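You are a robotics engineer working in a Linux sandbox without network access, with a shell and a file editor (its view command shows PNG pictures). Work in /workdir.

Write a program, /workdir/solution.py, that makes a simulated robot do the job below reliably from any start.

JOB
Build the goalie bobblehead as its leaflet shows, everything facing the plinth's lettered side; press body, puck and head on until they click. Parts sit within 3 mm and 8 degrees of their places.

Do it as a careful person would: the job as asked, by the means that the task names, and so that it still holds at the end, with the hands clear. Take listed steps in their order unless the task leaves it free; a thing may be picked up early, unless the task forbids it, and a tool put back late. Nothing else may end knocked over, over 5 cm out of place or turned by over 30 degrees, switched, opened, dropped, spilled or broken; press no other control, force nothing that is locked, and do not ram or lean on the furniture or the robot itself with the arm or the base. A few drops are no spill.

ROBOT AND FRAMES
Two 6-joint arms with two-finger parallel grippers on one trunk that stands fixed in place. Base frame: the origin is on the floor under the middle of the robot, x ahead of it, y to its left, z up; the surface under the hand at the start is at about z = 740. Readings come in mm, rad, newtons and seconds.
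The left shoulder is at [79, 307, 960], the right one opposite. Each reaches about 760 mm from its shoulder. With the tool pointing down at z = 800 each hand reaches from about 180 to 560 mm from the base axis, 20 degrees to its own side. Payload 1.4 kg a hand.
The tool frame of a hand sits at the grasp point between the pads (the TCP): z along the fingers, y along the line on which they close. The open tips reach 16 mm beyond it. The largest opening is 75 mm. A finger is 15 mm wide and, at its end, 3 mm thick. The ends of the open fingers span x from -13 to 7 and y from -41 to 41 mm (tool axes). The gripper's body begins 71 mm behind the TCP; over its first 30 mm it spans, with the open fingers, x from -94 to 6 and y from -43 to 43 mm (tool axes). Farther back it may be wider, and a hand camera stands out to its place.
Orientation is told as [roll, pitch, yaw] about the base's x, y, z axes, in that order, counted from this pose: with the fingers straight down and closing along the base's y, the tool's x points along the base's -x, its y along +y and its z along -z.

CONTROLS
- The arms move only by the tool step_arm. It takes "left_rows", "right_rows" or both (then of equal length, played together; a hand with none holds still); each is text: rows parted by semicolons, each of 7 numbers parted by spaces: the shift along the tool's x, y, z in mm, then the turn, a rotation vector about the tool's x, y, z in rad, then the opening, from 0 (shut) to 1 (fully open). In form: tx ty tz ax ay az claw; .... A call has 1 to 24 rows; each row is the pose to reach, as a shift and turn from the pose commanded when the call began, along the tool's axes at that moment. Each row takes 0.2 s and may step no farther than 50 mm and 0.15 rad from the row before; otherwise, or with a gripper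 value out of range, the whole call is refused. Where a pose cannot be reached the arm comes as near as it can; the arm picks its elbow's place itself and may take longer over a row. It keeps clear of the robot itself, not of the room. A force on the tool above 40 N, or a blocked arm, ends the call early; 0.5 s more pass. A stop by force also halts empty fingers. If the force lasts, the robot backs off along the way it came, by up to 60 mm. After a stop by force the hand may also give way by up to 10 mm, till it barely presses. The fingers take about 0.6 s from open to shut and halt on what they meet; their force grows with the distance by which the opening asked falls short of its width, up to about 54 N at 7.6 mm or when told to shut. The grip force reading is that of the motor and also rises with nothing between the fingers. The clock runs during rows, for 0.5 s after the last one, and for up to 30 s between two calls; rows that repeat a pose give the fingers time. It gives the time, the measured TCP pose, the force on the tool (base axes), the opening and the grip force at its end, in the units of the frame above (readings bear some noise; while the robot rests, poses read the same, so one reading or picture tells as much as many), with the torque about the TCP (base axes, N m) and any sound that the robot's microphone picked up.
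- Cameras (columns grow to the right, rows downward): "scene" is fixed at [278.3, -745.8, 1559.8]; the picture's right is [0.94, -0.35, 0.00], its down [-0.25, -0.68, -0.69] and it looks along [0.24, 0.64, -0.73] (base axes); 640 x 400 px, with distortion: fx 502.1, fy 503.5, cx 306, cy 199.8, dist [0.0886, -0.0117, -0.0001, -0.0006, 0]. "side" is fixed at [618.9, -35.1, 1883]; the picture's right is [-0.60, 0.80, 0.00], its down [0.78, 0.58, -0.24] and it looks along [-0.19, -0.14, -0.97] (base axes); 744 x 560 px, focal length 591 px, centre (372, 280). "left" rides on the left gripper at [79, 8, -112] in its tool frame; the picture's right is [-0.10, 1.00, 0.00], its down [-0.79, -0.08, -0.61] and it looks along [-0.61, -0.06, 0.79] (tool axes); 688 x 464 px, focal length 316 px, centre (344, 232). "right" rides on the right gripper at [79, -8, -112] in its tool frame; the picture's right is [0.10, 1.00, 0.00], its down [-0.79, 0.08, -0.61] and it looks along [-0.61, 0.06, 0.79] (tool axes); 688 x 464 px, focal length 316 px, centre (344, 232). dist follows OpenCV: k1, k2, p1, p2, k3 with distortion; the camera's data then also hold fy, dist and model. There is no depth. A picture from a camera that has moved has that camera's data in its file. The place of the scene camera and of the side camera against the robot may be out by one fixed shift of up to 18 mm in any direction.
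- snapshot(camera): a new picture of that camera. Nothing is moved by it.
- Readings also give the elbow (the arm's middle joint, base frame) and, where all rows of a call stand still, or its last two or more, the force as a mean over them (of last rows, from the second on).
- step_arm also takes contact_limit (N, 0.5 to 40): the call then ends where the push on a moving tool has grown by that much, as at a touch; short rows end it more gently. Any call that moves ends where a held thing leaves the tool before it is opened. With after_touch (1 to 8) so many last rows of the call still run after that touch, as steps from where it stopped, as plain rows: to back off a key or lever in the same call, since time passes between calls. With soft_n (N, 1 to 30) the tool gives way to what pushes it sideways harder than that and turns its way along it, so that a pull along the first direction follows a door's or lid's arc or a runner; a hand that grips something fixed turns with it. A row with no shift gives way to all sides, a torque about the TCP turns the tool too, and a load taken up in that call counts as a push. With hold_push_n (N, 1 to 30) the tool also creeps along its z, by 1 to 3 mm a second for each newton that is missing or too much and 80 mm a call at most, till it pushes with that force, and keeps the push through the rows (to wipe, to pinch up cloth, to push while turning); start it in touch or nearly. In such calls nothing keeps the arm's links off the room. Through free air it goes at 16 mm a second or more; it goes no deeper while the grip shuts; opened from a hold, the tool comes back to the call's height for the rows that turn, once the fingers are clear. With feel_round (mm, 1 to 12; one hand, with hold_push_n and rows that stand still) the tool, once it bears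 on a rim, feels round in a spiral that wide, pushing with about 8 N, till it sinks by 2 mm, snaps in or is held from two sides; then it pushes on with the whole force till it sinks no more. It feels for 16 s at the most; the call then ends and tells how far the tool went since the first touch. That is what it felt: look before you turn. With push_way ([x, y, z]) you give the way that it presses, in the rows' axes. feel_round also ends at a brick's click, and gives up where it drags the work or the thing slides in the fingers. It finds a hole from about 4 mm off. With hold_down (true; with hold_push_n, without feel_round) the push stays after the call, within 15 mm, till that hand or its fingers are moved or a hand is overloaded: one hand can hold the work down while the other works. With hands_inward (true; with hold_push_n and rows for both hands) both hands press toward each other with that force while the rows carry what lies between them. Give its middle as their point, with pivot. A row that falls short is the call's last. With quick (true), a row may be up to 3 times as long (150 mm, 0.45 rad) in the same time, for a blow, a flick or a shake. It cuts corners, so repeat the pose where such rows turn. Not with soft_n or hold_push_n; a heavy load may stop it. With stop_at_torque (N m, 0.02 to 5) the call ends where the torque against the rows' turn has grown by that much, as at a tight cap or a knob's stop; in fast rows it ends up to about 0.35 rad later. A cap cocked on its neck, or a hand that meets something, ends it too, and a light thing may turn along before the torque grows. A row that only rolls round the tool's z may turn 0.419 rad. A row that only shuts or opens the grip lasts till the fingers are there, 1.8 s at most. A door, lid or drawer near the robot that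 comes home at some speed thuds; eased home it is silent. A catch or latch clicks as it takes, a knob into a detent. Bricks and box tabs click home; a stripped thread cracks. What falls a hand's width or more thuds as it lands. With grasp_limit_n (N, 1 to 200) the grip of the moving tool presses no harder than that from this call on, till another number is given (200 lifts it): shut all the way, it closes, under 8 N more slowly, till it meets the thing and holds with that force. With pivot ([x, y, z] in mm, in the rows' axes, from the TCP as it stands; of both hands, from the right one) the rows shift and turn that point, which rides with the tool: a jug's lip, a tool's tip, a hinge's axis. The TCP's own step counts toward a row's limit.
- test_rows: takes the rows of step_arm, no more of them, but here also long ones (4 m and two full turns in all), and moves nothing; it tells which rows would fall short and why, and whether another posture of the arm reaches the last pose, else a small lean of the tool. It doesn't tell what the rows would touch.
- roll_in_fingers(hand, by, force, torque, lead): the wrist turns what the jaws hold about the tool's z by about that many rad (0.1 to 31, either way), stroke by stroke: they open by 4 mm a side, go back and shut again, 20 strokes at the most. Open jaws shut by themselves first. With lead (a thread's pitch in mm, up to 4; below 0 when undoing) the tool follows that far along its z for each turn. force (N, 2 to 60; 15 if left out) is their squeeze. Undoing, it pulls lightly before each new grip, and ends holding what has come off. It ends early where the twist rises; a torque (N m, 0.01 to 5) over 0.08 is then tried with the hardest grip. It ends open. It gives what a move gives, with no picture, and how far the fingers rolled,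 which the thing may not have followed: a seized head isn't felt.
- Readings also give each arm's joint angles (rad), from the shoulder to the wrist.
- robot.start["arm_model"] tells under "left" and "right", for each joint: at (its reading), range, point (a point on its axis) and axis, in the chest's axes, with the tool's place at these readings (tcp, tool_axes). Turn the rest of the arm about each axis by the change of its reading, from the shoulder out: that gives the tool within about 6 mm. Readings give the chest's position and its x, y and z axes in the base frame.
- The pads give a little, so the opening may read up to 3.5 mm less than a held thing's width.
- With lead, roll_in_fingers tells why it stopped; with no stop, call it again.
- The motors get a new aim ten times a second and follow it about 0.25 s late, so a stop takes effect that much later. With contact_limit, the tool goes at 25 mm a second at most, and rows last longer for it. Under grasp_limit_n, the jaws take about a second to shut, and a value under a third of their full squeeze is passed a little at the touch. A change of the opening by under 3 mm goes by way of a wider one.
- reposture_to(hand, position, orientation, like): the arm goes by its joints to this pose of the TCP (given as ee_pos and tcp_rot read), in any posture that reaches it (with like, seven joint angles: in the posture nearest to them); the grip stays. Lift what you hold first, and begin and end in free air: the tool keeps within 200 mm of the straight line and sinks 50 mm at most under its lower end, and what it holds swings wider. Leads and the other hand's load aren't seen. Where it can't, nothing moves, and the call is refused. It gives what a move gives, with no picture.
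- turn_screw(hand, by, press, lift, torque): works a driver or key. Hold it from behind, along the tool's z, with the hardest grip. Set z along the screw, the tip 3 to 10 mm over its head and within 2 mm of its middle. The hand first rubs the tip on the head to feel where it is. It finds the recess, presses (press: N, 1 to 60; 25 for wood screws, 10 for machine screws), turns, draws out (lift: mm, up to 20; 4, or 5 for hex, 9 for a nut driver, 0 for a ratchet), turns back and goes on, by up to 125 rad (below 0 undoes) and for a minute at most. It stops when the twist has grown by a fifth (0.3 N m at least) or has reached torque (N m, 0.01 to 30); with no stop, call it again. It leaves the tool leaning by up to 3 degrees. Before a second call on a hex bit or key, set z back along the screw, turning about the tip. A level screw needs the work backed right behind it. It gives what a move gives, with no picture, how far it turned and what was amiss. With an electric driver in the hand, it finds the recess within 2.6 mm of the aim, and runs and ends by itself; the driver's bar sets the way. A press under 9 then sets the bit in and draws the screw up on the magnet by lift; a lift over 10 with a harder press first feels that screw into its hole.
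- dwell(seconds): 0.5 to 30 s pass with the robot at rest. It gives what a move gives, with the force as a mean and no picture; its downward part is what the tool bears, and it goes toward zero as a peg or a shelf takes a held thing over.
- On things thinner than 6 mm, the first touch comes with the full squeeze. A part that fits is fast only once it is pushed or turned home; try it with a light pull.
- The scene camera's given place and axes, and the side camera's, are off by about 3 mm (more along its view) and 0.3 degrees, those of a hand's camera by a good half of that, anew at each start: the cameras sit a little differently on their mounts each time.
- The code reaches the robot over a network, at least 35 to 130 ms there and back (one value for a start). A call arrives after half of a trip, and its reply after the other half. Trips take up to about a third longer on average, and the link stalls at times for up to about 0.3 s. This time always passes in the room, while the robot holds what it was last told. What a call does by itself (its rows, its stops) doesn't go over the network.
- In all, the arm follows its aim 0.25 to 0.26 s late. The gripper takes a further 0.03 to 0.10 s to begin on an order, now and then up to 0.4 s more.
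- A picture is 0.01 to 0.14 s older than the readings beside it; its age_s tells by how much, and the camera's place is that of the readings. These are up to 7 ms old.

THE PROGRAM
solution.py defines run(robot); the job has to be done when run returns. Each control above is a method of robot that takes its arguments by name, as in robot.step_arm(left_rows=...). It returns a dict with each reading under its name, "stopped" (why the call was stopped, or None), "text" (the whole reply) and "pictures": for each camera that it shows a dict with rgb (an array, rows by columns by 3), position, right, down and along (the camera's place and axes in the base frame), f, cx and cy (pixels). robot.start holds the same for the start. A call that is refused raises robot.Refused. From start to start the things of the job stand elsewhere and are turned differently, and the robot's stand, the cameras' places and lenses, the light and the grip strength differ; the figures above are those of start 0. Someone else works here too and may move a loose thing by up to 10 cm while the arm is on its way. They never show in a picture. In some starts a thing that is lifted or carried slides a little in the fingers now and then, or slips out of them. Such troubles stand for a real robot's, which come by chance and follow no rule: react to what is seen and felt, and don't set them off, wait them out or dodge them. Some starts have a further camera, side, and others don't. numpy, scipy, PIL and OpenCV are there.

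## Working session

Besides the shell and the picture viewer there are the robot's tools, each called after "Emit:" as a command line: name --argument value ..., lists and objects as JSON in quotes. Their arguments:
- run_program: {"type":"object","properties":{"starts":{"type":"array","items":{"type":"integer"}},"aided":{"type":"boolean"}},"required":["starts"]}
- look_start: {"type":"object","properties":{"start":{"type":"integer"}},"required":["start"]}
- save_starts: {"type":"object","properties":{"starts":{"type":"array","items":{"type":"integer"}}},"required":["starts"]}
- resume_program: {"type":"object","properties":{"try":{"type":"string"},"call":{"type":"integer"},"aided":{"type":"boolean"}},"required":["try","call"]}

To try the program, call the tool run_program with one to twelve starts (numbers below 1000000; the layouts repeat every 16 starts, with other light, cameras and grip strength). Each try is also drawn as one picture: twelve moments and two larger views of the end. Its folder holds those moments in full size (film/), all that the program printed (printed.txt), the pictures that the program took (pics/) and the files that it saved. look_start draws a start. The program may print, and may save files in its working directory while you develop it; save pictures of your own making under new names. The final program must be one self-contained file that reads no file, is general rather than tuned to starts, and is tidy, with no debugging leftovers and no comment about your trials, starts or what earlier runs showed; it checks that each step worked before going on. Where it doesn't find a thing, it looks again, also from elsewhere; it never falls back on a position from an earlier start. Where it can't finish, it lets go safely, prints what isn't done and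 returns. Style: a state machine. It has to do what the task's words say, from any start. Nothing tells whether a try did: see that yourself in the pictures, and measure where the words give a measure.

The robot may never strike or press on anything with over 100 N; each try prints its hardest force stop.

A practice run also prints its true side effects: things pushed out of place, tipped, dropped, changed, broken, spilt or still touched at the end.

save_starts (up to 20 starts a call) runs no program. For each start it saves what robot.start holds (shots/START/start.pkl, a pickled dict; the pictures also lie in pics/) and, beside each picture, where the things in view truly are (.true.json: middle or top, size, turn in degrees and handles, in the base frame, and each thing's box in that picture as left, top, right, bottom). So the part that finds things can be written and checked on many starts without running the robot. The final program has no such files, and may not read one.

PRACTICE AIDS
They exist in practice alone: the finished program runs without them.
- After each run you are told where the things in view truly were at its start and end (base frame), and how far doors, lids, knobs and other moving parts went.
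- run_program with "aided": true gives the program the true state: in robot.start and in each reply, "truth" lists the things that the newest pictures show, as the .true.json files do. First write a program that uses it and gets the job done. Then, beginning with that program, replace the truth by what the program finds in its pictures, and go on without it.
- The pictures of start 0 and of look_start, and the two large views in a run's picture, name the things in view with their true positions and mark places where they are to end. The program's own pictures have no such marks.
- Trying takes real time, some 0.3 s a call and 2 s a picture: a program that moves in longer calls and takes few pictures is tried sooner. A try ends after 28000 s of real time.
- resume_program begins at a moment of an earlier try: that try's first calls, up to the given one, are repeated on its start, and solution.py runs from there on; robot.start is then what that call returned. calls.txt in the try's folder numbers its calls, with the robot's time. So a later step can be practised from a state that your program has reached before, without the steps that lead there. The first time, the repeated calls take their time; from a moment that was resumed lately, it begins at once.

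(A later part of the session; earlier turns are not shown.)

```bash
cd /workdir && ls runs/033_start106 runs/033_start106/film && ls runs/033_start106/pics | wc -l && sed -n 1,400p runs/033_start106/calls.txt | cut -c1-220 | sed -n 150,260p
```

```text
runs/033_start106:
calls.txt
film
film.png
pics
printed.txt
solution.py

runs/033_start106/film:
00_0s.png
01_25s.png
02_102s.png
03_138s.png
04_202s.png
05_256s.png
06_355s.png
07_451s.png
08_661s.png
09_840s.png
10_1161s.png
11_1224s.png
240
150 332.4 s step_arm
151 332.5 s snapshot
152 334.4 s step_arm
153 336.7 s step_arm
154 336.8 s snapshot
155 343.2 s step_arm
156 344.1 s step_arm
157 349.8 s step_arm
158 352.0 s step_arm
159 352.2 s snapshot
160 355.0 s step_arm
161 360.7 s step_arm
162 362.9 s step_arm
163 366.6 s step_arm
164 366.8 s snapshot
165 368.1 s snapshot
166 371.4 s step_arm
167 371.6 s snapshot
168 375.7 s step_arm
169 375.8 s snapshot
170 378.6 s step_arm
171 378.8 s snapshot
172 381.4 s step_arm
173 382.5 s step_arm
174 383.6 s step_arm
175 385.5 s step_arm
176 387.3 s step_arm
177 389.2 s step_arm
178 389.3 s snapshot
179 392.6 s step_arm
180 392.8 s snapshot
181 396.4 s step_arm
182 398.2 s step_arm
183 398.4 s snapshot
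184 402.1 s step_arm
185 402.2 s snapshot
186 405.7 s step_arm
187 405.9 s snapshot
188 409.5 s step_arm
189 411.3 s step_arm
190 411.5 s snapshot
191 415.2 s step_arm
192 415.3 s snapshot
193 418.8 s step_arm
194 418.9 s snapshot
195 422.1 s step_arm
196 424.4 s step_arm
197 425.6 s step_arm
198 428.6 s step_arm
199 428.7 s snapshot
200 433.8 s step_arm
201 434.0 s snapshot
202 450.9 s step_arm
203 451.1 s snapshot
204 472.0 s step_arm
205 474.2 s step_arm
206 475.5 s step_arm
207 476.8 s step_arm
208 478.0 s step_arm
209 479.3 s step_arm
210 480.5 s step_arm
211 481.8 s step_arm
212 483.0 s step_arm
213 484.3 s step_arm
214 485.5 s step_arm
215 486.8 s step_arm
216 487.9 s step_arm
217 489.1 s step_arm
218 490.6 s step_arm
219 493.3 s step_arm
220 498.7 s step_arm
221 500.4 s step_arm
222 500.6 s snapshot
223 503.5 s step_arm
224 503.6 s snapshot
225 506.6 s step_arm
226 506.7 s snapshot
227 510.8 s step_arm
228 512.7 s step_arm
229 512.9 s snapshot
230 515.8 s step_arm
231 515.9 s snapshot
232 518.8 s step_arm
233 518.9 s snapshot
234 552.2 s step_arm
235 552.4 s snapshot
236 573.6 s step_arm
237 579.4 s step_arm
238 584.4 s step_arm
239 584.6 s snapshot
240 603.4 s step_arm
241 608.0 s step_arm
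242 608.1 s snapshot
243 610.8 s step_arm
244 611.0 s snapshot
245 613.9 s step_arm
246 614.0 s snapshot
247 618.3 s step_arm
248 620.2 s step_arm
249 620.3 s snapshot
250 623.0 s step_arm
251 623.1 s snapshot
252 626.0 s step_arm
253 626.2 s snapshot
254 661.4 s step_arm
255 661.5 s snapshot
256 682.0 s step_arm
257 687.4 s step_arm
258 687.6 s snapshot
259 708.5 s step_arm
260 714.0 s step_arm
```

View /workdir/runs/033_start106/film.png

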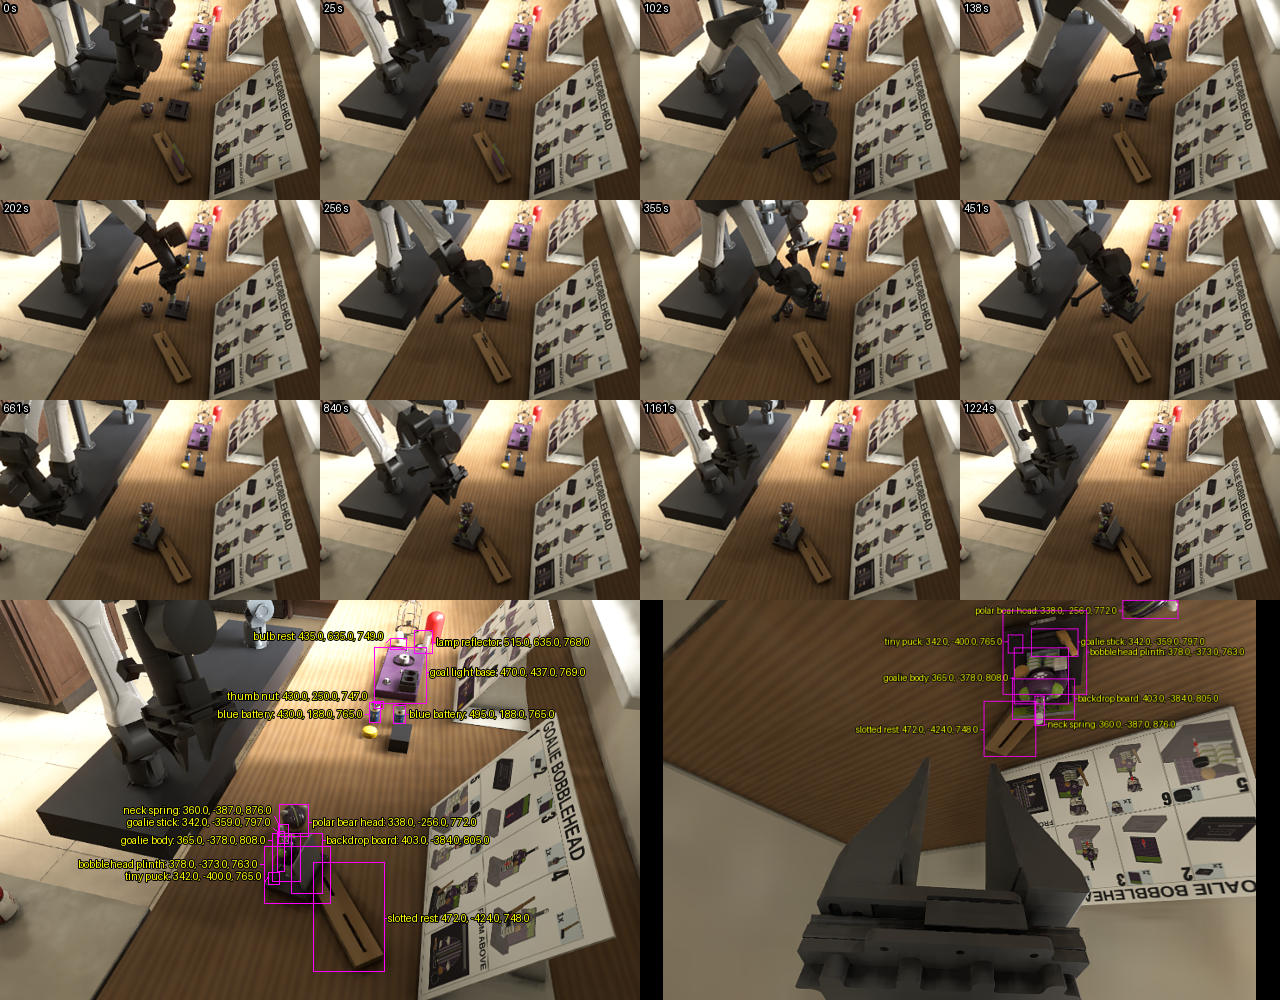

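```bash
cd /workdir && ls runs/033_start106/pics | grep png | sed -n 45,85p; cat src/k_skills.py src/g_arm.py
```

```text
163_right.png
165_right.png
170_right.png
172_right.png
179_right.png
183_right.png
188_left.png
194_right.png
195_right.png
197_right.png
200_right.png
202_right.png
209_right.png
211_right.png
215_right.png
217_right.png
219_right.png
222_right.png
224_right.png
227_right.png
232_right.png
234_right.png
237_right.png
257_left.png
260_left.png
262_left.png
265_right.png
267_right.png
269_right.png
272_right.png
277_left.png
280_left.png
282_left.png
284_left.png
288_right.png
290_right.png
292_right.png
295_right.png
298_right.png
302_right.png
305_left.png


# ---------------------------------------------------------------- moving by sight

SUBSETS = np.array(list(itertools.product((0.0, 1.0), repeat=6)))[1:]
LANDING_NOISE = np.array([3.0, 3.0, 2.5, 5.0, 2.5, 2.5]) / 1000
GLIMPSED, MISSED, LOST = 1, 2, 4    # degrees of doubt about a thing's place; each look that fails adds one


class Skills:
    """The robot's senses and motions, all by way of one belief."""

    def __init__(self, robot):
        self.robot, self.ground, self.tint = robot, None, dict.fromkeys(SIDES)
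        self.arms = {side: Arm(robot, side) for side in SIDES}
        self.belief, self.bad_views = Belief(self.arms), []
        self.doubts = {name: 0 if name in IN_REST else LOST for name in SHAPES}
        for arm in self.arms.values():
            arm.listener = lambda arm=arm: self.belief.arm_moved(arm.side, arm.joints)
            arm.pair = list(self.arms.values())
            arm.listener()

    def held(self, arm):
        return [name for name in self.belief.things() if self.belief.parent[name] == arm.side]

    def calibrate(self, arm):
        """Learns how a camera sits on its hand from the fingers in its picture."""
        camera, view = arm.side + ' camera', View(self.robot.snapshot(camera=arm.side)['pictures'][arm.side])
        self.belief, _ = self.belief.fitted(
            view, camera, lambda trial: {arm.side: finger_outline(view, trial.pose(arm.side, camera), arm.width)},
            self.belief, (9, 8, 6, 4, 3, 2, 1.5, 1, 1))

    def picture(self, arm):
        view = View(self.robot.snapshot(camera=arm.side)['pictures'][arm.side], self.tint[arm.side])
        for each in self.arms.values():
            if each is arm or self.held(each):
                view.hide_hand(self.belief.pose(arm.side + ' camera', each.side), each.width)
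        return view

    def look(self, arm, *names, trust=0.04):
        """Updates the belief from a new picture of these things and of what they sit on.

        The greater the trust, the less readily a held part is believed to have slid in the fingers.
        Only the camera of the hand that holds it can tell that.
        """
        view = self.picture(arm)
        for name in dict.fromkeys(each for name in names if name in SHAPES for each in (self.belief.root(name), name)):
            afar = self.belief.parent[name] == OTHER[arm.side]
            firmness = np.inf if afar else trust if self.belief.parent[name] == arm.side else 0.04
            score, belief = find_again(self.belief, view, arm.side + ' camera', name, firmness)
            if score < SEEN[name] - 0.1 * afar:
                raise self.not_seen(arm, name)
            self.belief, self.doubts[name] = belief, 0
        return view

    def not_seen(self, arm, name):
        self.doubts[name] = max(self.doubts[name] + 1, MISSED)
        self.bad_views.append(self.belief.pose(arm.side + ' camera')[:3, 3])
        return Trouble(f'the {name} is not seen where it should be')

    def bulk(self, arm):
        """Spheres that fill a hand and what it holds."""
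        cargo = [cargo_spheres(*thing) for thing in self.belief.scene(arm.side, self.held(arm))]
        return np.vstack([hand_spheres(arm.width), *cargo])

    def travel(self, arm, goal, alone=True):
        """Takes an arm to a posture by a way that is clear. If it is to be alone, the other arm is parked first."""
        if alone:
            self.park(self.arms[OTHER[arm.side]])
        if LINKAGE.margin(goal) < -0.01:
            raise Trouble(f'the {arm.side} hand cannot reach its goal')
        held = self.held(arm)
        arm.follow(Room(self.belief, self.ground, arm.side, held).route(arm.q, goal, self.bulk(arm), bool(held)), 40)

    def park(self, arm):
        if np.abs(arm.q - PARK[arm.side]).max() > 0.1:
            self.travel(arm, PARK[arm.side], alone=False)

    def vantage(self, arm, name, alone=True):
        """The cost and the posture of an arm's best near view of a thing, from where no look has just failed.

        A hand that holds a part sees the thing beside the part. Flat things show badly from the side.
        """
        belief, side, held = self.belief, arm.side, self.held(arm)
        middle = apply(belief.pose(name), SHAPES[name].middle)
        distances = 175 if self.doubts[belief.root(name)] >= MISSED else 125 if alone else (110, 150, 190, 230)
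        grid = np.meshgrid(ROUND, np.arange(0.05, 1.2, 0.15), (-90, 90) if held else 0, distances)
        azimuth, pitch, aside, distance = (each.ravel() for each in grid)
        hands = shift(*middle) @ turn('z', azimuth) @ turn('y', -pitch) @ FINGERS_DOWN @ shift(-10, aside, -distance)
        q, eyes = belief.posture(side, hands), (hands @ belief.local[side + ' camera'])[:, :3, 3]
        gap = Room(belief, self.ground, side, held, alone).clearance(q, self.bulk(arm))
        free = Room(belief, self.ground, side, [*belief.family(name), *held], alone).sight(hands, middle)
        cost = strain(q) + 5 * (pitch - 0.6) ** 2 + (distance - 125) / 100
        cost += np.maximum(0, 45 - gap) ** 2 / 60 + np.maximum(0, 25 - free) / 5
        cost += 3 * unit(apply(inv(belief.pose(name)), eyes)[:, :2])[:, 0] ** 8
        cost += sum(5 * np.exp(-((eyes - eye) ** 2).sum(1) / 100 ** 2) for eye in self.bad_views[-3:])
        return cost.min() + (np.abs(arm.q - PARK[side]).max() < 0.1), q[cost.argmin()]

    def approach(self, name):
        """Brings a camera near a thing, that of the hand that holds a part if any does. Returns that arm."""
        arms = [arm for arm in self.arms.values() if self.held(arm)] or self.arms.values()
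        (cost, q), arm = min(((self.vantage(arm, name), arm) for arm in arms), key=lambda option: option[0][0])
        if cost > 45:
            self.doubts[self.belief.root(name)] += 1
            raise Trouble(f'no camera gets near the {name}')
        self.travel(arm, q)
        return arm

    def slide(self, arm, hand, pace=12):
        """Takes the hand to a pose along a straight line."""
        start = self.belief.pose(arm.side)
        step = untwist(inv(start) @ hand)
        way = self.belief.posture(arm.side, np.array([start @ twist(t * step) for t in np.linspace(0, 1, 9)]))
        if LINKAGE.margin(way).min() < -0.01:
            raise Trouble(f'the {arm.side} hand cannot reach its goal')
        arm.follow(way[1:] - np.linspace(way[0] - arm.q, 0, 9)[1:], pace)

    def miss(self, arm, point, goal):
        """The motion, in its own axes, that takes a frame that rides with the hand to its goal."""
        return untwist(inv(self.belief.pose(arm.side) @ point) @ goal)

    def steer(self, arm, point, goal, scale):
        """Nudges such a frame till its scaled miss is under 1, each time by the few joints that promise most.

        Returns whether it was there from the first.
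        """
        for nudges in range(10):
            miss = scale @ self.miss(arm, point, goal)
            if np.abs(miss).max() < 1 + 0.07 * nudges:
                break
            J = scale @ adjoint(inv(point)) @ LINKAGE.jacobian(arm.q)
            steps = np.linalg.pinv(J * SUBSETS[:, None]) @ miss * SUBSETS
            steps /= np.abs(steps / 0.1).max(1, keepdims=True).clip(1)
            left = ((steps @ J.T - miss) ** 2).sum(1) + 0.5 * SUBSETS @ ((J * LANDING_NOISE) ** 2).sum(0).clip(0, 6)
            step = steps[left.argmin()]
            arm.nudge(step + np.where(step != 0, arm.play + np.sign(step) * arm.PLAY, 0))
        return nudges == 0

    def lower(self, arm, point, distance):
        """Lowers a frame that rides with the hand by the shoulder alone, that far or till it rests on something."""
        start, command = self.belief.pose(arm.side) @ point, arm.q + arm.lag.mean(0)
        lever = -start[2, :3] @ (adjoint(inv(point)) @ LINKAGE.jacobian(arm.q))[:3, 1]
        command[1] = arm.q[1] + arm.lag[1, 1]
        while True:
            left = (self.belief.pose(arm.side) @ point - start)[2, 3] + distance
            if left < 1 or (command[1] - arm.q[1] - arm.lag[1, 1]) * lever > 3.5:
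                return
            command[1] += min(left, 8) / lever
            arm.send([command] * 2)

    def press(self, arm, part, goal, force):
        """Draws a held part toward its goal and pushes it down there with about that force.

        The command leads the soft arm by 80 mm at most, or the arm would count as blocked.
        """
        point = self.belief.local[part]
        J = adjoint(inv(point)) @ LINKAGE.jacobian(arm.q)
        step = np.linalg.solve(J, self.miss(arm, point, goal))
        give = J[2] * arm.YIELD
        command = arm.q + step + np.clip(3 * step, *arm.lag) - give * min(force, 80 / np.linalg.norm(J[:3] @ give))
        arm.send([*np.linspace(arm.command, command, 6)[1:], command])


# ---------------------------------------------------------------- driving an arm

class Arm:
    """Drives one arm. Its joints are soft and stick, so a command leads each moving joint by its lag."""
    LAG = np.array([0.007, 0.024, 0.013, 0.018, 0.015, 0.015])
    PLAY = np.array([3.3, 1.6, 0.2, 0.5, 1.1, 1.4]) / 1000
    YIELD = np.array([13, 13.2, 13.3, 72, 82, 62]) / 1e6    # rad for each N mm

    def __init__(self, robot, side):
        model, chest = robot.start['arm_model'][side], np.array(robot.start['chest position'], float)
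        self.robot, self.side, self.opening = robot, side, WIDEST
        self.foot = shift(*(chest + np.array(model['point'][0]) * [1, 1, 0]))
        self.command = LINKAGE.inverse(inv(self.foot) @ pose(chest + model['tcp'], np.transpose(model['tool_axes'])))
        self.q, self.play, self.lag = self.command, np.zeros(6), np.array([-self.LAG, self.LAG])
        self.snaps, self.pops, self.listener, self.pair = 0, 0, lambda: None, [self]
        self.read(robot.start)

    def read(self, reply):
        roll, pitch, yaw = reply[self.side + '_tcp_rot']
        tool = shift(*reply[self.side + '_ee_pos']) @ turn('z', yaw) @ turn('y', pitch) @ turn('x', roll) @ FINGERS_DOWN
        before, self.q = self.q, LINKAGE.inverse(inv(self.foot) @ tool)
        self.reply, self.width = reply, reply[self.side + '_width']
        far = np.abs(self.q - before) > 0.03
        self.play = np.where(far, self.q - self.command, self.play + before - self.q).clip(-self.PLAY, self.PLAY)
        self.listener()

    @property
    def joints(self):
        """The readings, less the gears' play and with the give under the hand's weight."""
        return self.q + self.play + LINKAGE.sag(self.q)

    def send(self, commands, **options):
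        """Plays joint commands, one to a row; a step that is too long for a row is split."""
        path = [self.command]
        for q in commands:
            step = untwist(inv(LINKAGE.forward(path[-1])) @ LINKAGE.forward(q))
            rows = int(max(np.linalg.norm(step[:3]) / 42, np.linalg.norm(step[3:]) / 0.13)) + 1
            path += list(np.linspace(path[-1], q, rows + 1)[1:])
        for i in range(1, len(path), 24):
            steps = inv(LINKAGE.forward(self.command)) @ LINKAGE.forward(path[i:i + 24])
            rows = ';'.join(' '.join(f'{v:.5f}' for v in (*untwist(T), self.opening / WIDEST)) for T in steps)
            reply = self.robot.step_arm(**{self.side + '_rows': rows}, **options)
            self.command = path[i:i + 24][-1]
            self.snaps += reply['text'].count('snap')
            self.pops += reply['text'].count('pop')
            for arm in self.pair:    # an arm creeps while it rests
                arm.read(reply)
            if reply['stopped']:
                for arm in self.pair:
                    arm.regain()
                raise Trouble(f'the {self.side} arm was stopped: {reply["stopped"]}')

    def regain(self):
        """After a stop the commanded poses of both arms are unknown; this sets one to where it stands."""
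        self.command = self.q
        position, orientation = (self.reply[self.side + key] for key in ('_ee_pos', '_tcp_rot'))
        with contextlib.suppress(self.robot.Refused):
            self.read(self.robot.reposture_to(hand=self.side, position=position, orientation=orientation))

    def drive(self, rows, lead, slack=20):
        """Passes through postures, a row each, and learns the lags from where the joints come to rest."""
        commands, start = [], self.q
        for a, b in zip([start, *rows], rows):
            lead = np.clip(lead + 10 * (b - a), *self.lag)
            commands.append(b + lead)
        self.send(commands + commands[-1:] * 2)
        short = rows[-1] - self.q
        gap = (LINKAGE.forward(rows[-1]) - LINKAGE.forward(self.q))[:3, 3]
        if np.linalg.norm(gap - UP * np.clip(gap[2], 0, 18)) > slack:    # a load may pull the hand down
            self.relax()
            raise Trouble(f'the {self.side} hand is held up')
        stuck = np.abs(self.q - start) < 0.0004
        for lag, sign in zip(self.lag, (-1, 1)):
            lag += np.where(lead == lag, 0.6 * short + 0.002 * sign * stuck, 0).clip(-0.02, 0.02)
            lag[:] = sign * np.clip(sign * lag, 0.1 * self.LAG, 2.2 * self.LAG)

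    def follow(self, way, pace):
        """Goes along a line of postures, easing in and out, at up to `pace` mm a row."""
        way = np.array([self.q, *way])
        T = LINKAGE.forward(way)
        turns = Rotation.from_matrix((inv(T[:-1]) @ T[1:])[:, :3, :3]).magnitude()
        gone = np.r_[0, np.cumsum(np.maximum(np.linalg.norm(np.diff(T[:, :3, 3], axis=0), axis=1), 300 * turns))]
        t = np.linspace(0, 1, int(1.7 * gone[-1] / pace) + 3)[1:]
        t = gone[-1] * (t - 0.7 * np.sin(2 * np.pi * t) / (2 * np.pi))
        rows = np.transpose([np.interp(t, gone, q) for q in way.T])
        self.drive(rows, np.clip(self.command - self.q, *self.lag) / 2, 9 + pace / 2)

    def nudge(self, step):
        """Turns some joints a little; the others are unloaded, so that their friction holds them."""
        self.drive([self.q + step], np.select([step < 0, step > 0], list(self.lag), self.lag.mean(0)))

    def relax(self):
        neutral = self.q + self.lag.mean(0)
        self.send([(self.command + neutral) / 2, neutral, neutral])

    def fingers(self, opening):
        if opening != self.opening:
            self.opening = opening
            self.send([self.q + self.lag.mean(0)] * 4)
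```

```bash
cd /workdir && cat src/j_sight.py src/f_belief.py; cat dev/hooks.py; cat dev/looks.py; cat log.sh brief.sh
```

```text
# ---------------------------------------------------------------- finding things

# A first sieve: circles (height, radius) about a thing's middle and the paints that should show on them.
BARE = -1
PROBES = {'plinth': [(16, 8, [GLOSS]), (14, 26, [GLOSS]), (9, 78, [BARE])],
          'rest': [(45, 14, [PURPLE]), (87, 2, [GREEN]), (40, 75, [BARE])],
          'body': [(76, 7, [PURPLE, WHITE]), (80, 12, [PURPLE, GREEN]), (28, 8, [WHITE, GREEN, GREY]),
                   (40, 52, [BARE])],
          'head': [(48, 10, [PURPLE]), (32, 18, [PURPLE, WHITE]), (32, 52, [BARE])],
          'puck': [(5, 3, [BLACK]), (5, 17, [BARE]), (5, 26, [BARE])]}
FALLEN_PROBES = {'backdrop': [(3, 8, [PURPLE, GREY]), (3, 18, [PURPLE, GREY]), (3, 68, [BARE])],
                 'body': [(20, 9, [PURPLE]), (18, 18, [PURPLE, GREEN, BLACK]), (10, 75, [BARE])],
                 'stick': [(3, 3, [BLACK]), (3, 30, [BARE])],
                 'head': [(26, 8, [PURPLE, WHITE]), (26, 18, [PURPLE, WHITE]), (26, 52, [BARE])],
                 'puck': [(8, 3, [BLACK]), (8, 20, [BARE]), (8, 28, [BARE])]}
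SEEN = {**dict.fromkeys(SHAPES, 0.42), 'plinth': 0.5, 'backdrop': 0.55}    # the least score of a true fit
Sight = namedtuple('Sight', 'side joints view')
Finding = namedtuple('Finding', 'score belief')


def as_at(belief, sight):
    """The belief with the arm where it was for this picture."""
    belief = belief.moved()
    belief.arm_moved(sight.side, sight.joints)
    return belief


def in_view(view, T, name):
    return view.shows(view.project(apply(T, MARKS[name][None])))[0]


def sieve(view, camera, probes, odds_of_place):
    """The likeliest places on the table for a thing, by the colours in a picture: (promise, x, y)."""
    cells = np.stack(np.meshgrid(np.arange(120, 860, 5.0), np.arange(-800, 650, 5.0), TABLE), -1)[:, :, 0]
    promise = odds_of_place(cells[..., :2])
    for height, radius, paints in probes:
        centre = apply(inv(camera), cells + height * UP)
        odds = blur(view.odds[..., paints].sum(-1).clip(0, 1) * view.clear, 0.7)
        reach = radius * view.f / centre[..., 2:].clip(50)
        circle = [sample(odds, view.project(centre) + reach * way) for way in turn('z', ROUND[::2])[:, :2, 0]]
        promise = promise * np.mean(circle, axis=0) * view.shows(view.project(centre))
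    peaks = (promise == ndimage.maximum_filter(promise, 13)) & (promise > 0.02)
    return sorted(zip(promise[peaks], *cells[peaks][:, :2].T), reverse=True)[:3]


def seek(belief, view, camera, name, rounds=2):
    """Searches for a thing with all that sits on it. Returns how well it shows, and the belief so guided."""
    family = belief.family(name)
    others = belief.scene(camera, [other for other in belief.things() if other not in family])
    for _ in range(rounds):
        group = belief.scene(camera, family)
        score, T = Finder(view, group, belief.spread(name, camera), others).search(group)
        belief = belief.told(name, camera, T, doubt(2, 2, 0.03, 0.03))
    return score, belief


def fit(prior, guess, view, camera, name):
    """Fits a thing with all that sits on it. Returns how well it then shows, and the belief."""
    shown = prior.family(name)
    everything = shown + [other for other in prior.things() if other not in shown]

    def outlines(trial):
        scene = trial.scene(camera, everything)
        edges = {member: outline(view, scene, i) for i, member in enumerate(shown)}
        if 'backdrop' in edges:
            edges['backdrop'] = with_net(view, scene, shown.index('backdrop'), edges['backdrop'])
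        return edges

    fitted, share = prior.fitted(view, camera, outlines, guess, (2.5, 2, 1.5, 1, 1))
    before, after = (sum(len(edges.uv) for edges in outlines(each).values()) for each in (prior, fitted))
    return Finding((seek(fitted, view, camera, name, 1)[0] + share) / 2 * min(1, 1.3 * after / (before + 1)), fitted)


def best(findings):
    return max(findings, key=lambda finding: finding.score)


def find_again(belief, view, camera, name, trust=0.04):
    """Fits a thing where it is expected, and also as if it had been shifted or had slid.

    The second fit is taken only if it scores better by more than `trust`, and by more still for a plinth
    that is mostly out of the picture: what is left of it fits about as well farther back.
    """
    steady = fit(belief, seek(belief, view, camera, name)[1], view, camera, name)
    if name == 'plinth':
        block = apply(belief.pose(name, camera), SHAPES[name].skin[:27])
        trust += max(0, 0.75 - view.shows(view.project(block)).mean())
    if steady.score + trust > 1:
        return steady
    parent, jolted, pivot = belief.parent[name], belief.moved(), np.eye(4)
    if parent == 'world':
        jolted.jolt(name, 12, 0.2)
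    elif parent in SIDES:
        pivot = inv(belief.local[name])
        jolted.loosen(name, [0.7, 0.5, 0.7, 0.04, 0.12, 0.04], pivot)
        jolted.loosen(name, doubt(1, 6, 0, 0), inv(belief.pose(name)) @ shift(*belief.middle(name)))
    else:
        jolted.loosen(name, doubt(1, 2, 0.08, 0.03))
    guess, findings = seek(jolted, view, camera, name)[1], [steady._replace(score=steady.score + trust)]
    for lean in (0, -0.07, 0.07, -0.14, 0.14) if name == 'backdrop' else (0,):
        change = np.zeros(len(belief.P))
        change[belief.block[name]] = adjoint(shift(*pivot[:3, 3]))[:, 3] * lean
        findings.append(fit(jolted, guess.moved(change), view, camera, name))
    return steady if best(findings) is findings[0] else best(findings)


def still_there(belief, sights, name):
    """Whether any of these pictures shows a thing about where it is believed to be."""
    for sight in sights:
        there, camera = as_at(belief, sight), sight.side + ' camera'
        if (in_view(sight.view, there.pose(name, camera), name)
                and find_again(there, sight.view, camera, name).score > 0.5):
            return True
    return False


def settled(belief, camera, name, T):
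    """A part's pose, slid along the line of sight to where it rests on the table, the plinth or the rest."""
    way = unit(belief.pose(camera)[:3, 3] - apply(T, MARKS[name]))
    poses = shift(*np.outer(way, np.arange(-60, 120, 2.0))) @ T
    points = apply(poses, SHAPES[name].skin)
    gaps = [points[..., 2] - TABLE]
    gaps += [shape.distance(apply(inv(base), points)) for shape, base in belief.scene('world', ['plinth', 'rest'])]
    return poses[np.argmax(np.min(gaps, axis=(0, 2)) > -0.8)]


def back_shows_print(view, T):
    """Whether a backdrop in this pose before the camera would turn its plain back to it where purple shows."""
    face = view.project(apply(T, np.linspace(NET[:, 0], NET[:, 1], 24)))
    return inv(T)[1, 3] > 0 and sample(view.odds[..., PURPLE], face).mean() > 0.2


def recognise(belief, view, camera, name, poses):
    """Tries a loose thing at each of these poses, roughly, and returns the best finding."""
    trials = [seek(belief.with_loose(name, T, 15, 0.2), view, camera, name, 1) for T in poses]
    findings = []
    for (_, guess), T in sorted(zip(trials, poses), key=lambda pair: -pair[0][0])[:3 + len(poses) // 20]:
        prior = belief.with_loose(name, shift(*(guess.pose(name) - T)[:2, 3]) @ T, 30, 0.3)
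        guess = prior.told(name, camera, guess.pose(name, camera), doubt(3, 3, 0.1, 0.1))
        finding = fit(prior, seek(guess, view, camera, name, 2)[1], view, camera, name)
        if name in SEATS and T[2, 2] < 0.95:
            prior = belief.with_loose(name, settled(belief, camera, name, finding.belief.pose(name)), 10, 0.1)
            finding = fit(prior, seek(prior, view, camera, name, 2)[1], view, camera, name)
        if name == 'backdrop' and back_shows_print(view, finding.belief.pose(name, camera)):
            finding = finding._replace(score=finding.score / 2)
        findings.append(finding)
    return best(findings)


def right_way_up(belief, view, camera):
    """The belief with the puck turned over, if the face that shows says so: the underside has the pin's hole."""
    T = belief.pose('puck', camera)
    facing = unit(inv(T)[:3, 3])[2]

    def ring(radius, x=0, y=0):
        points = apply(T @ shift(x, y, SHAPES['puck'].high[2] * (facing > 0)), radius * turn('z', ROUND)[:, :3, 0])
        return sample(view.rgb, view.project(points[None])).mean(-1) + 5

    darkest = min(ring(0.7, x, y).mean() for x, y in itertools.product((-1, 0, 1), repeat=2))
    middle = darkest / np.percentile(ring(5), 25)
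    if (facing > 0.2 and middle < 0.6) or (facing < -0.2 and middle > 0.9):
        belief, over = belief.moved(), shift(*2 * MARKS['puck']) @ turn('x', np.pi)
        belief.put('puck', belief.parent['puck'], belief.local['puck'] @ over, doubt(1, 1, 0.03, 0))
    return belief


def poses_at(belief, camera, name, x, y, fallen):
    """The poses of a thing that stands, or has fallen, where a place on the table shows; it faces all ways."""
    turns = 1 if name == 'puck' and not fallen else 12 if name in ('puck', 'head') and fallen else 16
    places = stand(x, y, np.arange(turns) * 2 * np.pi / turns)
    if not fallen:
        return places @ shift(*-MARKS[name][:2])
    lays = [pose((0, 0, FALLEN_PROBES[name][0][0]), SHAPES[name].lying(down)[:3, :3]) for down in DOWN[name]]
    return [settled(belief, camera, name, T) for lay in lays for T in places @ lay @ shift(*-MARKS[name])]


def known_poses(belief, name):
    """Where a thing was last seen, and the seats that a part may have dropped into."""
    seats = [seats[name] for seats in (IN_REST, SEATS) if name in seats and seats[name].base in belief.things()]
    poses = [belief.pose(seat.base) @ seat.pose @ shift(z=0.3 * seat.depth * seat.clicks) for seat in seats]
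    if name in belief.things():
        steps = (0,) if name in SEATS else range(-90, 91, 30)
        poses += [shift(x, y) @ belief.pose(name) for x, y in itertools.product(steps, steps)]
    return poses


def search(belief, sights, name, odds_of_place, upset):
    """Findings of a loose thing in these pictures, each with its picture, the likeliest first.

    A part is also tried lying down if things have been upset, or if it is not seen standing.
    """
    beliefs, found = [as_at(belief, sight) for sight in sights], []
    cameras = [sight.side + ' camera' for sight in sights]

    def attempt(i, poses):
        poses = [T for T in poses if in_view(sights[i].view, inv(beliefs[i].pose(cameras[i])) @ T, name)]
        if poses:
            score, guess = recognise(beliefs[i], sights[i].view, cameras[i], name, poses)
            found.append((Finding(score * odds_of_place(guess.middle(name)[:2]) ** 0.3, guess), sights[i]))

    for i in range(len(sights)) if upset or len(sights) == 1 else ():
        attempt(i, known_poses(belief, name))
    for fallen, probes in enumerate((PROBES, FALLEN_PROBES)):
        if name in probes and (upset or max((finding.score for finding, _ in found), default=0) < 0.55):
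            leads = [(*lead, i) for i, sight in enumerate(sights)
                     for lead in sieve(sight.view, beliefs[i].pose(cameras[i]), probes[name], odds_of_place)]
            for _, x, y, i in sorted(leads, reverse=True)[:10 if len(sights) > 1 else 2]:
                poses = poses_at(beliefs[i], cameras[i], name, x, y, fallen)
                attempt(i, poses[::7] if len(poses) > 100 and len(sights) > 1 else poses)
                if fallen and sum(finding.score > 0.7 for finding, _ in found) >= min(3, len(sights)):
                    break

    def merit(pair):
        return pair[0].score + 0.03 * len(agreeing(found, pair[0], name))

    return sorted(found, key=merit, reverse=True)


def agreeing(found, finding, name):
    """Those of the findings that show a thing about as well, and in about the same pose, as this one."""
    T = finding.belief.pose(name)
    return [(other, sight) for other, sight in found if other.score > finding.score - 0.15
            and np.linalg.norm(other.belief.middle(name) - finding.belief.middle(name)) < 70
            and np.linalg.norm(untwist(inv(T) @ other.belief.pose(name))[3:]) < 0.35]


def joined(belief, found, name):
    """The belief after taking in the best finding and those that agree with it, one from each picture."""
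    belief = belief.with_loose(name, found[0][0].belief.pose(name), 50, 0.3)
    for finding, sight in {id(pair[1]): pair for pair in agreeing(found, found[0][0], name)[::-1]}.values():
        prior, camera = as_at(belief, sight), sight.side + ' camera'
        guess = prior.told(name, camera, finding.belief.pose(name, camera), doubt(0.3, 0.3, 0.01, 0.01))
        belief = fit(prior, guess, sight.view, camera, name).belief
    return belief


# ---------------------------------------------------------------- what is believed to be where

SIDES = {'left': 1, 'right': -1}


def doubt(across, up, tilt, yaw):
    return np.array([across, across, up, tilt, tilt, yaw])


class Belief:
    """A Kalman filter over a tree of frames: foot, arm, hand and camera of each side, and the things.

    A frame's six unknowns are a small motion in its own axes; an arm's are the errors of its joints.
    The hand's frame holds what those errors do not explain, which fades as the arm moves on.
    """
    JOINT_DOUBT = np.array([0.02, 0.015, 0.015, 0.03, 0.035, 0.035])
    HAND_DOUBT = doubt(1.0, 1.0, 0.005, 0.005)

    def __init__(self, arms):
        names = [side + end for side in SIDES for end in (' foot', ' arm', '', ' camera')] + list(SHAPES)
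        self.block = {name: slice(6 * i, 6 * i + 6) for i, name in enumerate(names)}
        self.P, self.total = np.zeros((6 * len(names),) * 2), np.zeros(6 * len(names))
        self.joints, self.errors, self.parent, self.local, self.axes = {}, {}, {}, {}, {}
        for side, sign in SIDES.items():
            mount = shift(79.2, 7.8 * sign, -112.3) @ turn('z', np.pi / 2 + 0.0972 * sign) @ turn('x', -0.6592)
            self.put(side + ' foot', 'world', arms[side].foot @ turn('y', -0.012), doubt(4, 1.5, 0.012, 0))
            self.put(side + ' arm', side + ' foot', np.eye(4), self.JOINT_DOUBT)
            self.put(side, side + ' arm', np.eye(4), self.HAND_DOUBT)
            self.put(side + ' camera', side, mount, doubt(1.3, 2.2, 0.004, 0.004))
            self.joints[side], self.errors[side] = arms[side].q, np.array([0, 0.005, 0.003, 0.02, 0, 0])
            self.bend(side)

    def bend(self, side):
        q = self.joints[side] + self.errors[side]
        self.local[side + ' arm'], self.axes[side + ' arm'] = LINKAGE.forward(q), LINKAGE.jacobian(q)

    def locate(self, name):
        """A frame's pose in the world, and how it moves in its own axes with each unknown."""
        if name == 'world':
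            return np.eye(4), np.zeros((6, len(self.P)))
        T, above = self.locate(self.parent[name])
        motion = adjoint(inv(self.local[name])) @ above
        motion[:, self.block[name]] = self.axes.get(name, np.eye(6))
        return T @ self.local[name], motion

    def between(self, base, name):
        (A, a), (B, b) = self.locate(base), self.locate(name)
        return inv(A) @ B, b - adjoint(inv(B) @ A) @ a

    def pose(self, name, base='world'):
        return self.between(base, name)[0]

    def spread(self, name, base):
        motion = self.between(base, name)[1]
        return motion @ self.P @ motion.T

    def scene(self, base, names):
        return [(SHAPES[name], self.pose(name, base)) for name in names]

    def things(self):
        return [name for name in SHAPES if name in self.parent]

    def root(self, name):
        return self.root(self.parent[name]) if self.parent.get(name) in SHAPES else name

    def family(self, name):
        """A thing and all that sits on it."""
        riders = [other for other in self.things() if self.parent[other] == name]
        return [name] + [member for rider in riders for member in self.family(rider)]

    def posture(self, side, hand):
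        """The joint readings at which a hand truly has these poses."""
        q = LINKAGE.inverse(inv(self.local[side + ' foot']) @ hand @ inv(self.local[side]))
        return q - self.errors[side] - LINKAGE.sag(q)

    def spheres(self, side, q, hand):
        centres, radii = LINKAGE.spheres(q + self.errors[side] + LINKAGE.sag(q), hand)
        return apply(self.local[side + ' foot'], centres), radii

    def loosen(self, name, sigma, frame=np.eye(4)):
        """Adds doubt to a frame's pose, told about another frame whose pose in its axes is given."""
        spread = adjoint(frame) * sigma
        spread[5] *= name != 'puck'    # it is round
        self.P[self.block[name], self.block[name]] += spread @ spread.T

    def put(self, name, parent, T, sigma):
        self.parent[name], self.local[name] = parent, T
        self.P[self.block[name]] = self.P[:, self.block[name]] = 0
        self.loosen(name, sigma)

    def jolt(self, name, across, yaw):
        """Adds doubt to where a loose thing is; one that does not stand on the table may also be propped up."""
        T = self.pose(name)
        up, tilt = (0, 0) if standing(T) else (3, 0.6 * min(yaw, 0.3))
        self.loosen(name, doubt(across, up, tilt, yaw), inv(T) @ shift(*self.middle(name)))

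    def with_loose(self, name, T, across, yaw):
        other = self.moved()
        other.put(name, 'world', T, 0)
        other.jolt(name, across, yaw)
        return other

    def forget(self, name):
        self.parent.pop(name, None)

    def middle(self, name):
        return apply(self.pose(name), MARKS[name])

    def attach(self, name, parent):
        change = np.eye(len(self.P))
        self.local[name], change[self.block[name]] = self.between(parent, name)
        self.parent[name], self.P = parent, change @ self.P @ change.T

    def arm_moved(self, side, joints):
        keep = np.exp(-np.abs(joints - self.joints[side]).sum() / 1.5 - 0.01)
        self.joints[side], self.local[side] = joints, twist(keep * untwist(self.local[side]))
        self.P[self.block[side]] *= keep
        self.P[:, self.block[side]] *= keep
        self.loosen(side, self.HAND_DOUBT * np.sqrt(1 - keep ** 2))
        self.bend(side)

    def moved(self, x=0.0, P=None):
        """A copy, with the unknowns changed by x."""
        other, x = copy.copy(self), x + np.zeros(len(self.P))
        other.P, other.total = (self.P if P is None else P).copy(), self.total + x
        other.parent, other.joints, other.axes = dict(self.parent), dict(self.joints), {}
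        other.errors = {side: q + x[self.block[side + ' arm']] for side, q in self.errors.items()}
        other.local = {name: T @ twist(x[self.block[name]]) for name, T in self.local.items()}
        for side in SIDES:
            other.bend(side)
        return other

    def weigh(self, A, weight, miss):
        """The most likely unknowns x and their covariance, given that A x should come to miss."""
        P = np.linalg.solve(np.eye(len(self.P)) + self.P @ (A.T * weight) @ A, self.P)
        return P @ (A.T * weight) @ miss, (P + P.T) / 2

    def told(self, name, base, T, sigma, frame=np.eye(4)):
        """The belief after learning a frame's pose against another, to sigma along the axes of `frame`."""
        now, A = self.between(base, name)
        into = adjoint(inv(frame))
        return self.moved(*self.weigh(into @ A, 1 / np.square(sigma), into @ untwist(inv(now) @ T)))

    def fitted(self, view, camera, outlines, guess, sigmas):
        """The belief after laying outlines on a picture's edges, and the share of them that lies on one."""
        x, P, share = guess.total - self.total, self.P, 0.0
        for sigma in sigmas:
            trial, rows = self.moved(x), []
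            for name, edges in outlines(trial).items():
                if len(edges.uv) > 8:
                    T, motion = trial.between(camera, name)
                    miss, merit = match(view, edges, sigma)
                    A = pixel_jacobian(view, T, edges.points, edges.normal) @ motion
                    rows.append((A, miss + A @ x, merit * 70 / max(len(miss), 40), merit))
            if not rows:
                break
            A, miss, weight, merit = map(np.concatenate, zip(*rows))
            for _ in range(4):
                x, P = self.weigh(A, weight / (1 + ((miss - A @ x) / (0.5 * sigma)) ** 2), miss)
            share = np.mean((np.abs(miss - A @ x) < 0.8) & (merit > 0.1))
        return self.moved(x, P), share


# ---- development hooks
CAP = [750]
import sys, pickle, time, traceback, os, builtins
np.set_printoptions(linewidth=220, suppress=True, precision=2)
LOG = open('log.txt', 'w'); N = dict(call=0, look=0, survey=0); TRUTH = {}; PICKLES = True; T0 = time.process_time()
def say(*a): LOG.write('[%d] ' % N['call'] + ' '.join(map(str, a)) + '\n'); LOG.flush()
def mm(v): return np.r_[np.round(v[:3], 1), np.round(np.degrees(v[3:]), 1)]
class Spy:
    def __init__(s, robot): s.r = robot; s.start = robot.start; s.Refused = robot.Refused; s.last = s.job = None; s.note(robot.start)
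    def note(s, r):
        for t in r.get('truth') or []:
            o = TRUTH.get(t['name']); TRUTH[t['name']] = t
            if o and 'tilt' in t and short(t) and s.job and not (s.job.holding and s.job.leg.part == short(t)) and (np.abs(np.subtract(o['centre'], t['centre'])).max() > 4 or abs(t.get('tilt', 0) - o.get('tilt', 0)) > 9): say('TRUTH', short(t), o['centre'], o['yaw'], '->', t['centre'], t['yaw'], 'tilt', t.get('tilt'), t['foot_top_z'])
    def __getattr__(s, name):
        def call(**k):
            r = getattr(s.r, name)(**k); N['call'] += 1; N['call'] > CAP[0] and sys.exit(); s.last = {**(s.last or {}), **r}; s.note(r)
            extra = [l for l in r['text'].splitlines() if not l.startswith(('time', 'left_', 'right_', 'chest')) and l.strip() and 'joints allow' not in l and 'stops so far' not in l] if name != 'snapshot' else []
            if extra: say('TEXT', *extra)
            return r
        return call
def short(t):
    for w, n in (('bobblehead plinth','plinth'),('goalie body','body'),('bear head','head'),('backdrop board','backdrop'),('goalie stick','stick'),('tiny puck','puck')):
        if w in t['name']: return n
def overlay(view, belief, camera, names, text):
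    names = [n for n in names if n in belief.things()]
    scene = belief.scene(camera, belief.things()); uv = np.vstack([outline(view, scene, belief.things().index(n)).uv for n in names] + [np.zeros((0, 2))])
    if len(uv) < 2: uv = np.array([[0, 0], view.size], float)
    size = 480; c = (uv.min(0) + uv.max(0)) / 2; s = size / ((uv.max(0) - uv.min(0)).max() + 30); M = np.c_[-np.eye(2) * s, size / 2 + c * s]
    im = cv2.warpAffine((255 * (view.rgb / 255) ** .6).astype(np.uint8), M, (size, size), flags=cv2.INTER_CUBIC)
    for u in uv @ M[:, :2].T + M[:, 2]: cv2.circle(im, tuple((u * 8).astype(int)), 3, (0, 255, 255), -1, cv2.LINE_AA, 3)
    cv2.putText(im, text, (2, 16), 0, .55, (255, 255, 0)); cv2.imwrite('look%03d.jpg' % N['look'], im[..., ::-1], [1, 90])
_look, _again, _steer, _search, _drive, _press = Skills.look, find_again, Skills.steer, search, Arm.drive, Skills.press; SCORES = []; DRIVES = []
def find_again(b, view, cam, name, *a):
    r = _again(b, view, cam, name, *a); SCORES.append('%s %.2f %s' % (name, r[0], mm(untwist(inv(b.pose(name, cam)) @ r[1].pose(name, cam))))); return r
_pic = Skills.picture
def picture(self, arm): N['view'] = _pic(self, arm); return N['view']
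Skills.picture = picture
def where(b, n): T = b.pose(n); return '(%.0f,%.0f,%.0f) y%.0f d%s' % (*b.middle(n), np.degrees(heading(T)), str(-T[2, :3].round(2)) if T[2, 2] < .98 else '')
def search(b, sights, name, odds, upset):
    t = time.process_time()
    if len(sights) > 1 and N.get('sights') is not sights:
        N['sights'] = sights; N['survey'] += 1
        pickle.dump((vars(b), [(s, q, v.rgb.astype(np.uint8), v.tint) for s, q, v in sights]), open('survey%s.pkl' % ('' if N['survey'] == 1 else N['survey']), 'wb'))
    found = _search(b, sights, name, odds, upset); N['look'] += 1
    if len(sights) == 1 and PICKLES: s = sights[0]; pickle.dump((vars(b), s.view.rgb.astype(np.uint8), s.view.tint, s.side, 75, [name]), open('look%03d.pkl' % N['look'], 'wb'))
    if found:
        (score, f), s = found[0]; rival = [o for o, _ in found if np.linalg.norm(o.belief.middle(name) - f.middle(name)) > 70 or np.linalg.norm(untwist(inv(f.pose(name)) @ o.belief.pose(name))[3:]) > .35]
        say('FAR' if len(sights) > 1 else 'NEAR', N['look'], name, '%.2f/%d' % (score, len(agreeing(found, found[0][0], name))), where(f, name), *(('rival %.2f' % rival[0].score, where(rival[0].belief, name)) if rival else ()), '%.0fs' % (time.process_time() - t))
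        overlay(s.view, f, s.side + ' camera', f.family(name), '%d %s %.2f' % (N['look'], name, score))
    else: say('NOTHING', N['look'], name)
    return found
def drive(self, rows, lead, *a):
    q0, c0, lag = self.q, self.command, self.lag.copy(); _drive(self, rows, lead, *a); DRIVES.append((N['call'], self.side, len(rows), q0, c0, rows[-1], self.command, self.q, lag))
Arm.drive = drive
def press(self, arm, part, goal, force):
    h0 = self.height(); _press(self, arm, part, goal, force)
    say('press', force, 'h %.1f -> %.1f' % (h0, self.height()), -self.miss(arm, self.belief.local[part], goal)[:2].round(1), 'F', np.array(arm.reply[arm.side + '_contact_force']))
Skills.press = press
def print(*a):
    say('PRINT', *a)
def look(self, arm, *names, **k):
    N['look'] += 1; SCORES.clear(); b0 = self.belief.moved(); cam = arm.side + ' camera'
    try: return _look(self, arm, *names, **k)
    finally:
        view = N['view']; say('look', N['look'], arm.side[0], *SCORES)
        pickle.dump((vars(b0), view.rgb.astype(np.uint8), view.tint, arm.side, arm.width, names), open('look%03d.pkl' % N['look'], 'wb')) if PICKLES else 0
        overlay(view, self.belief, cam, [m for n in names if n in SHAPES for m in self.belief.family(self.belief.root(n))], '%d %s' % (N['look'], ' '.join(names)))
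Skills.look = look
_inp = Job.measure
def measure(self, part, *a):
    SCORES.clear(); _inp(self, part, *a); say('measure' if part in self.measures else 'AMISS', *SCORES)
Job.measure = measure
def steer(self, arm, point, goal, tol):
    m0, c0 = self.miss(arm, point, goal), N['call']; ok = _steer(self, arm, point, goal, tol); ok or N['call'] - c0 < 3 or say('steer', N['call'] - c0, mm(m0), '->', mm(self.miss(arm, point, goal)), '%.1f' % np.abs(tol @ self.miss(arm, point, goal)).max()); return ok
Skills.steer = steer
_low = Skills.lower
def lower(self, arm, point, d):
    _low(self, arm, point, d); self.leg.part in self.belief.things() and say('lower', mm(untwist(inv(self.mouth()) @ self.belief.pose(self.leg.part))), 'w=%.1f' % arm.width)
Skills.lower = lower
_fin = Arm.fingers
def fingers(self, opening):
    _fin(self, opening); opening or say('shut', self.width)
Arm.fingers = fingers
_ground = Ground.__init__
def ground(self, b, views):
    _ground(self, b, views); cv2.imwrite('ground%d.png' % N['survey'], np.clip(self.height[::-1, ::-1] * .8 + 20 * self.inside[::-1, ::-1], 0, 255).astype(np.uint8))
Ground.__init__ = ground
_leg = Planner.leg
def leg(self, name, *a, **k):
    N['plan'] = N.get('plan', 0) + 1; t = time.process_time(); r = _leg(self, name, *a, **k)
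    if not r or self.belief.pose(name)[2, 2] < .95: pickle.dump((vars(self.belief), vars(self.ground), name), open('plan%02d.pkl' % N['plan'], 'wb')); say('plan', N['plan'], name, r and round(r.cost), '%.0fs' % (time.process_time() - t))
    return r
Planner.leg = leg
def traced(name):
    f = getattr(Job, name)
    def g(self, *a):
        leg = self.leg
        if name == 'reach' or name == 'set_down': more = '%s %s to %s %s z%.0f p%.2f c%.0f' % (leg.side, leg.part, leg.seat.base, '' if leg.seat.depth else '(%.0f,%.0f up%.1f)' % (*leg.seat.pose[:2, 3], leg.seat.pose[2, 2]), leg.grip.hand[2, 3], pitch_of(leg.grip.hand), leg.cost)
        elif name == 'release': more = '%s misses %s' % (leg.part, np.round(self.misses, 1).tolist())
        else: more = 'w=%.1f' % self.arm.width if leg else ''
        say('==', name, 't=%.0f/%.0f' % ((self.robot.last or {'time': 0})['time'], time.process_time() - T0), more)
        return f(self, *a)
    g.__name__ = name; setattr(Job, name, g)
def run(robot):
    for n in 'survey choose reach set_down release recover regauge abandon let_go review finish mend reseat'.split(): traced(n)
    try: spy = Spy(robot); spy.job = Job(spy); spy.job.run()
    except SystemExit: pass
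    except BaseException: say(traceback.format_exc()); builtins.print(traceback.format_exc()[-150:])
    pickle.dump(DRIVES, open('drives.pkl', 'wb'))
import sys,glob,cv2,numpy as np
d=sorted(glob.glob('/workdir/runs/%s*'%sys.argv[1]))[-1]; ns=[]
for a in sys.argv[2:]:
    lo,*hi=map(int,a.split('-')); ns+=range(lo,(hi or [lo])[0]+1)
ims=[i for i in(cv2.imread(d+'/look%03d.jpg'%n) for n in ns) if i is not None]; n=len(ims); cols=min(n,3 if n<=6 else 4 if n<=12 else 6); s=480 if n<=6 else 380 if n<=12 else 270
W=np.zeros((s*((n+cols-1)//cols),s*cols,3),np.uint8)
for j,i in enumerate(ims): W[j//cols*s:j//cols*s+s,j%cols*s:j%cols*s+s]=cv2.resize(i,(s,s),interpolation=cv2.INTER_AREA)
cv2.imwrite('/tmp/looks.png',W)
#!/bin/bash
# log.sh [run-glob] : the log of the newest (or given) run
cd /workdir; d=$(ls -d runs/${1:-*}* | tail -1); echo $d; grep -v '^ *[~^]*$' $d/log.txt | sed 's/  */ /g; s/\[ /[/g; s/ \]/]/g' | cut -c1-${2:-230}
#!/bin/bash
cd /workdir; ./sum.sh $1 ${2:-110} | sed -E 's/\|\[[0-9]+\] (right|left) (backdrop|body|stick|puck|head) z[0-9]+ p[0-9.]+ c[0-9]+//g; s/== finish t=[0-9/]* (w=[0-9.]*)?//; s/ to world \([^)]*\) z[0-9]+ p[-0-9.]+ c[0-9]+/>T/g; s/t=[0-9/]* //g; s/ where it should be//g; s/the (right|left) arm was stopped: [^|]*//g; s/; the comm[^|]*//g'
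```

```bash
cd /workdir && ls runs/033_start106/pics | grep png | sed -n 85,120p | tr '\n' ' '; grep -c snapshot runs/033_start106/calls.txt; grep -n snapshot runs/033_start106/calls.txt | awk '{print NR": "$0}' | sed -n 58,90p | tr '\n' ';'; cat runs/033_start106/pics/222_right.json
```

```text
305_left.png 307_left.png 309_left.png 313_right.png 315_right.png 317_right.png 320_right.png 323_right.png 326_right.png 329_left.png 331_left.png 333_left.png 336_right.png 338_right.png 340_right.png 343_right.png 345_right.png 348_right.png 352_left.png 354_left.png 356_left.png 359_right.png 361_right.png 363_right.png 366_right.png 369_right.png 372_right.png 376_left.png 378_left.png 380_left.png 383_right.png 385_right.png 387_right.png 393_left.png 395_left.png 397_left.png 116
58: 190:190 411.5 s snapshot;59: 192:192 415.3 s snapshot;60: 194:194 418.9 s snapshot;61: 199:199 428.7 s snapshot;62: 201:201 434.0 s snapshot;63: 203:203 451.1 s snapshot;64: 222:222 500.6 s snapshot;65: 224:224 503.6 s snapshot;66: 226:226 506.7 s snapshot;67: 229:229 512.9 s snapshot;68: 231:231 515.9 s snapshot;69: 233:233 518.9 s snapshot;70: 235:235 552.4 s snapshot;71: 239:239 584.6 s snapshot;72: 242:242 608.1 s snapshot;73: 244:244 611.0 s snapshot;74: 246:246 614.0 s snapshot;75: 249:249 620.3 s snapshot;76: 251:251 623.1 s snapshot;77: 253:253 626.2 s snapshot;78: 255:255 661.5 s snapshot;79: 258:258 687.6 s snapshot;80: 261:261 714.1 s snapshot;81: 264:264 735.9 s snapshot;82: 266:266 738.8 s snapshot;83: 268:268 741.8 s snapshot;84: 271:271 748.9 s snapshot;85: 273:273 752.0 s snapshot;86: 275:275 755.0 s snapshot;87: 277:277 790.1 s snapshot;88: 280:280 817.0 s snapshot;89: 282:282 840.3 s snapshot;90: 285:285 861.4 s snapshot;{"position": [329.3, -339.3, 805.0], "right": [-0.7491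, 0.6564, -0.0895], "down": [0.032, 0.1706, 0.9848], "along": [0.6618, 0.7348, -0.1488], "f": 316.1, "cx": 344.0, "cy": 232.0, "age_s": 0.027}
```

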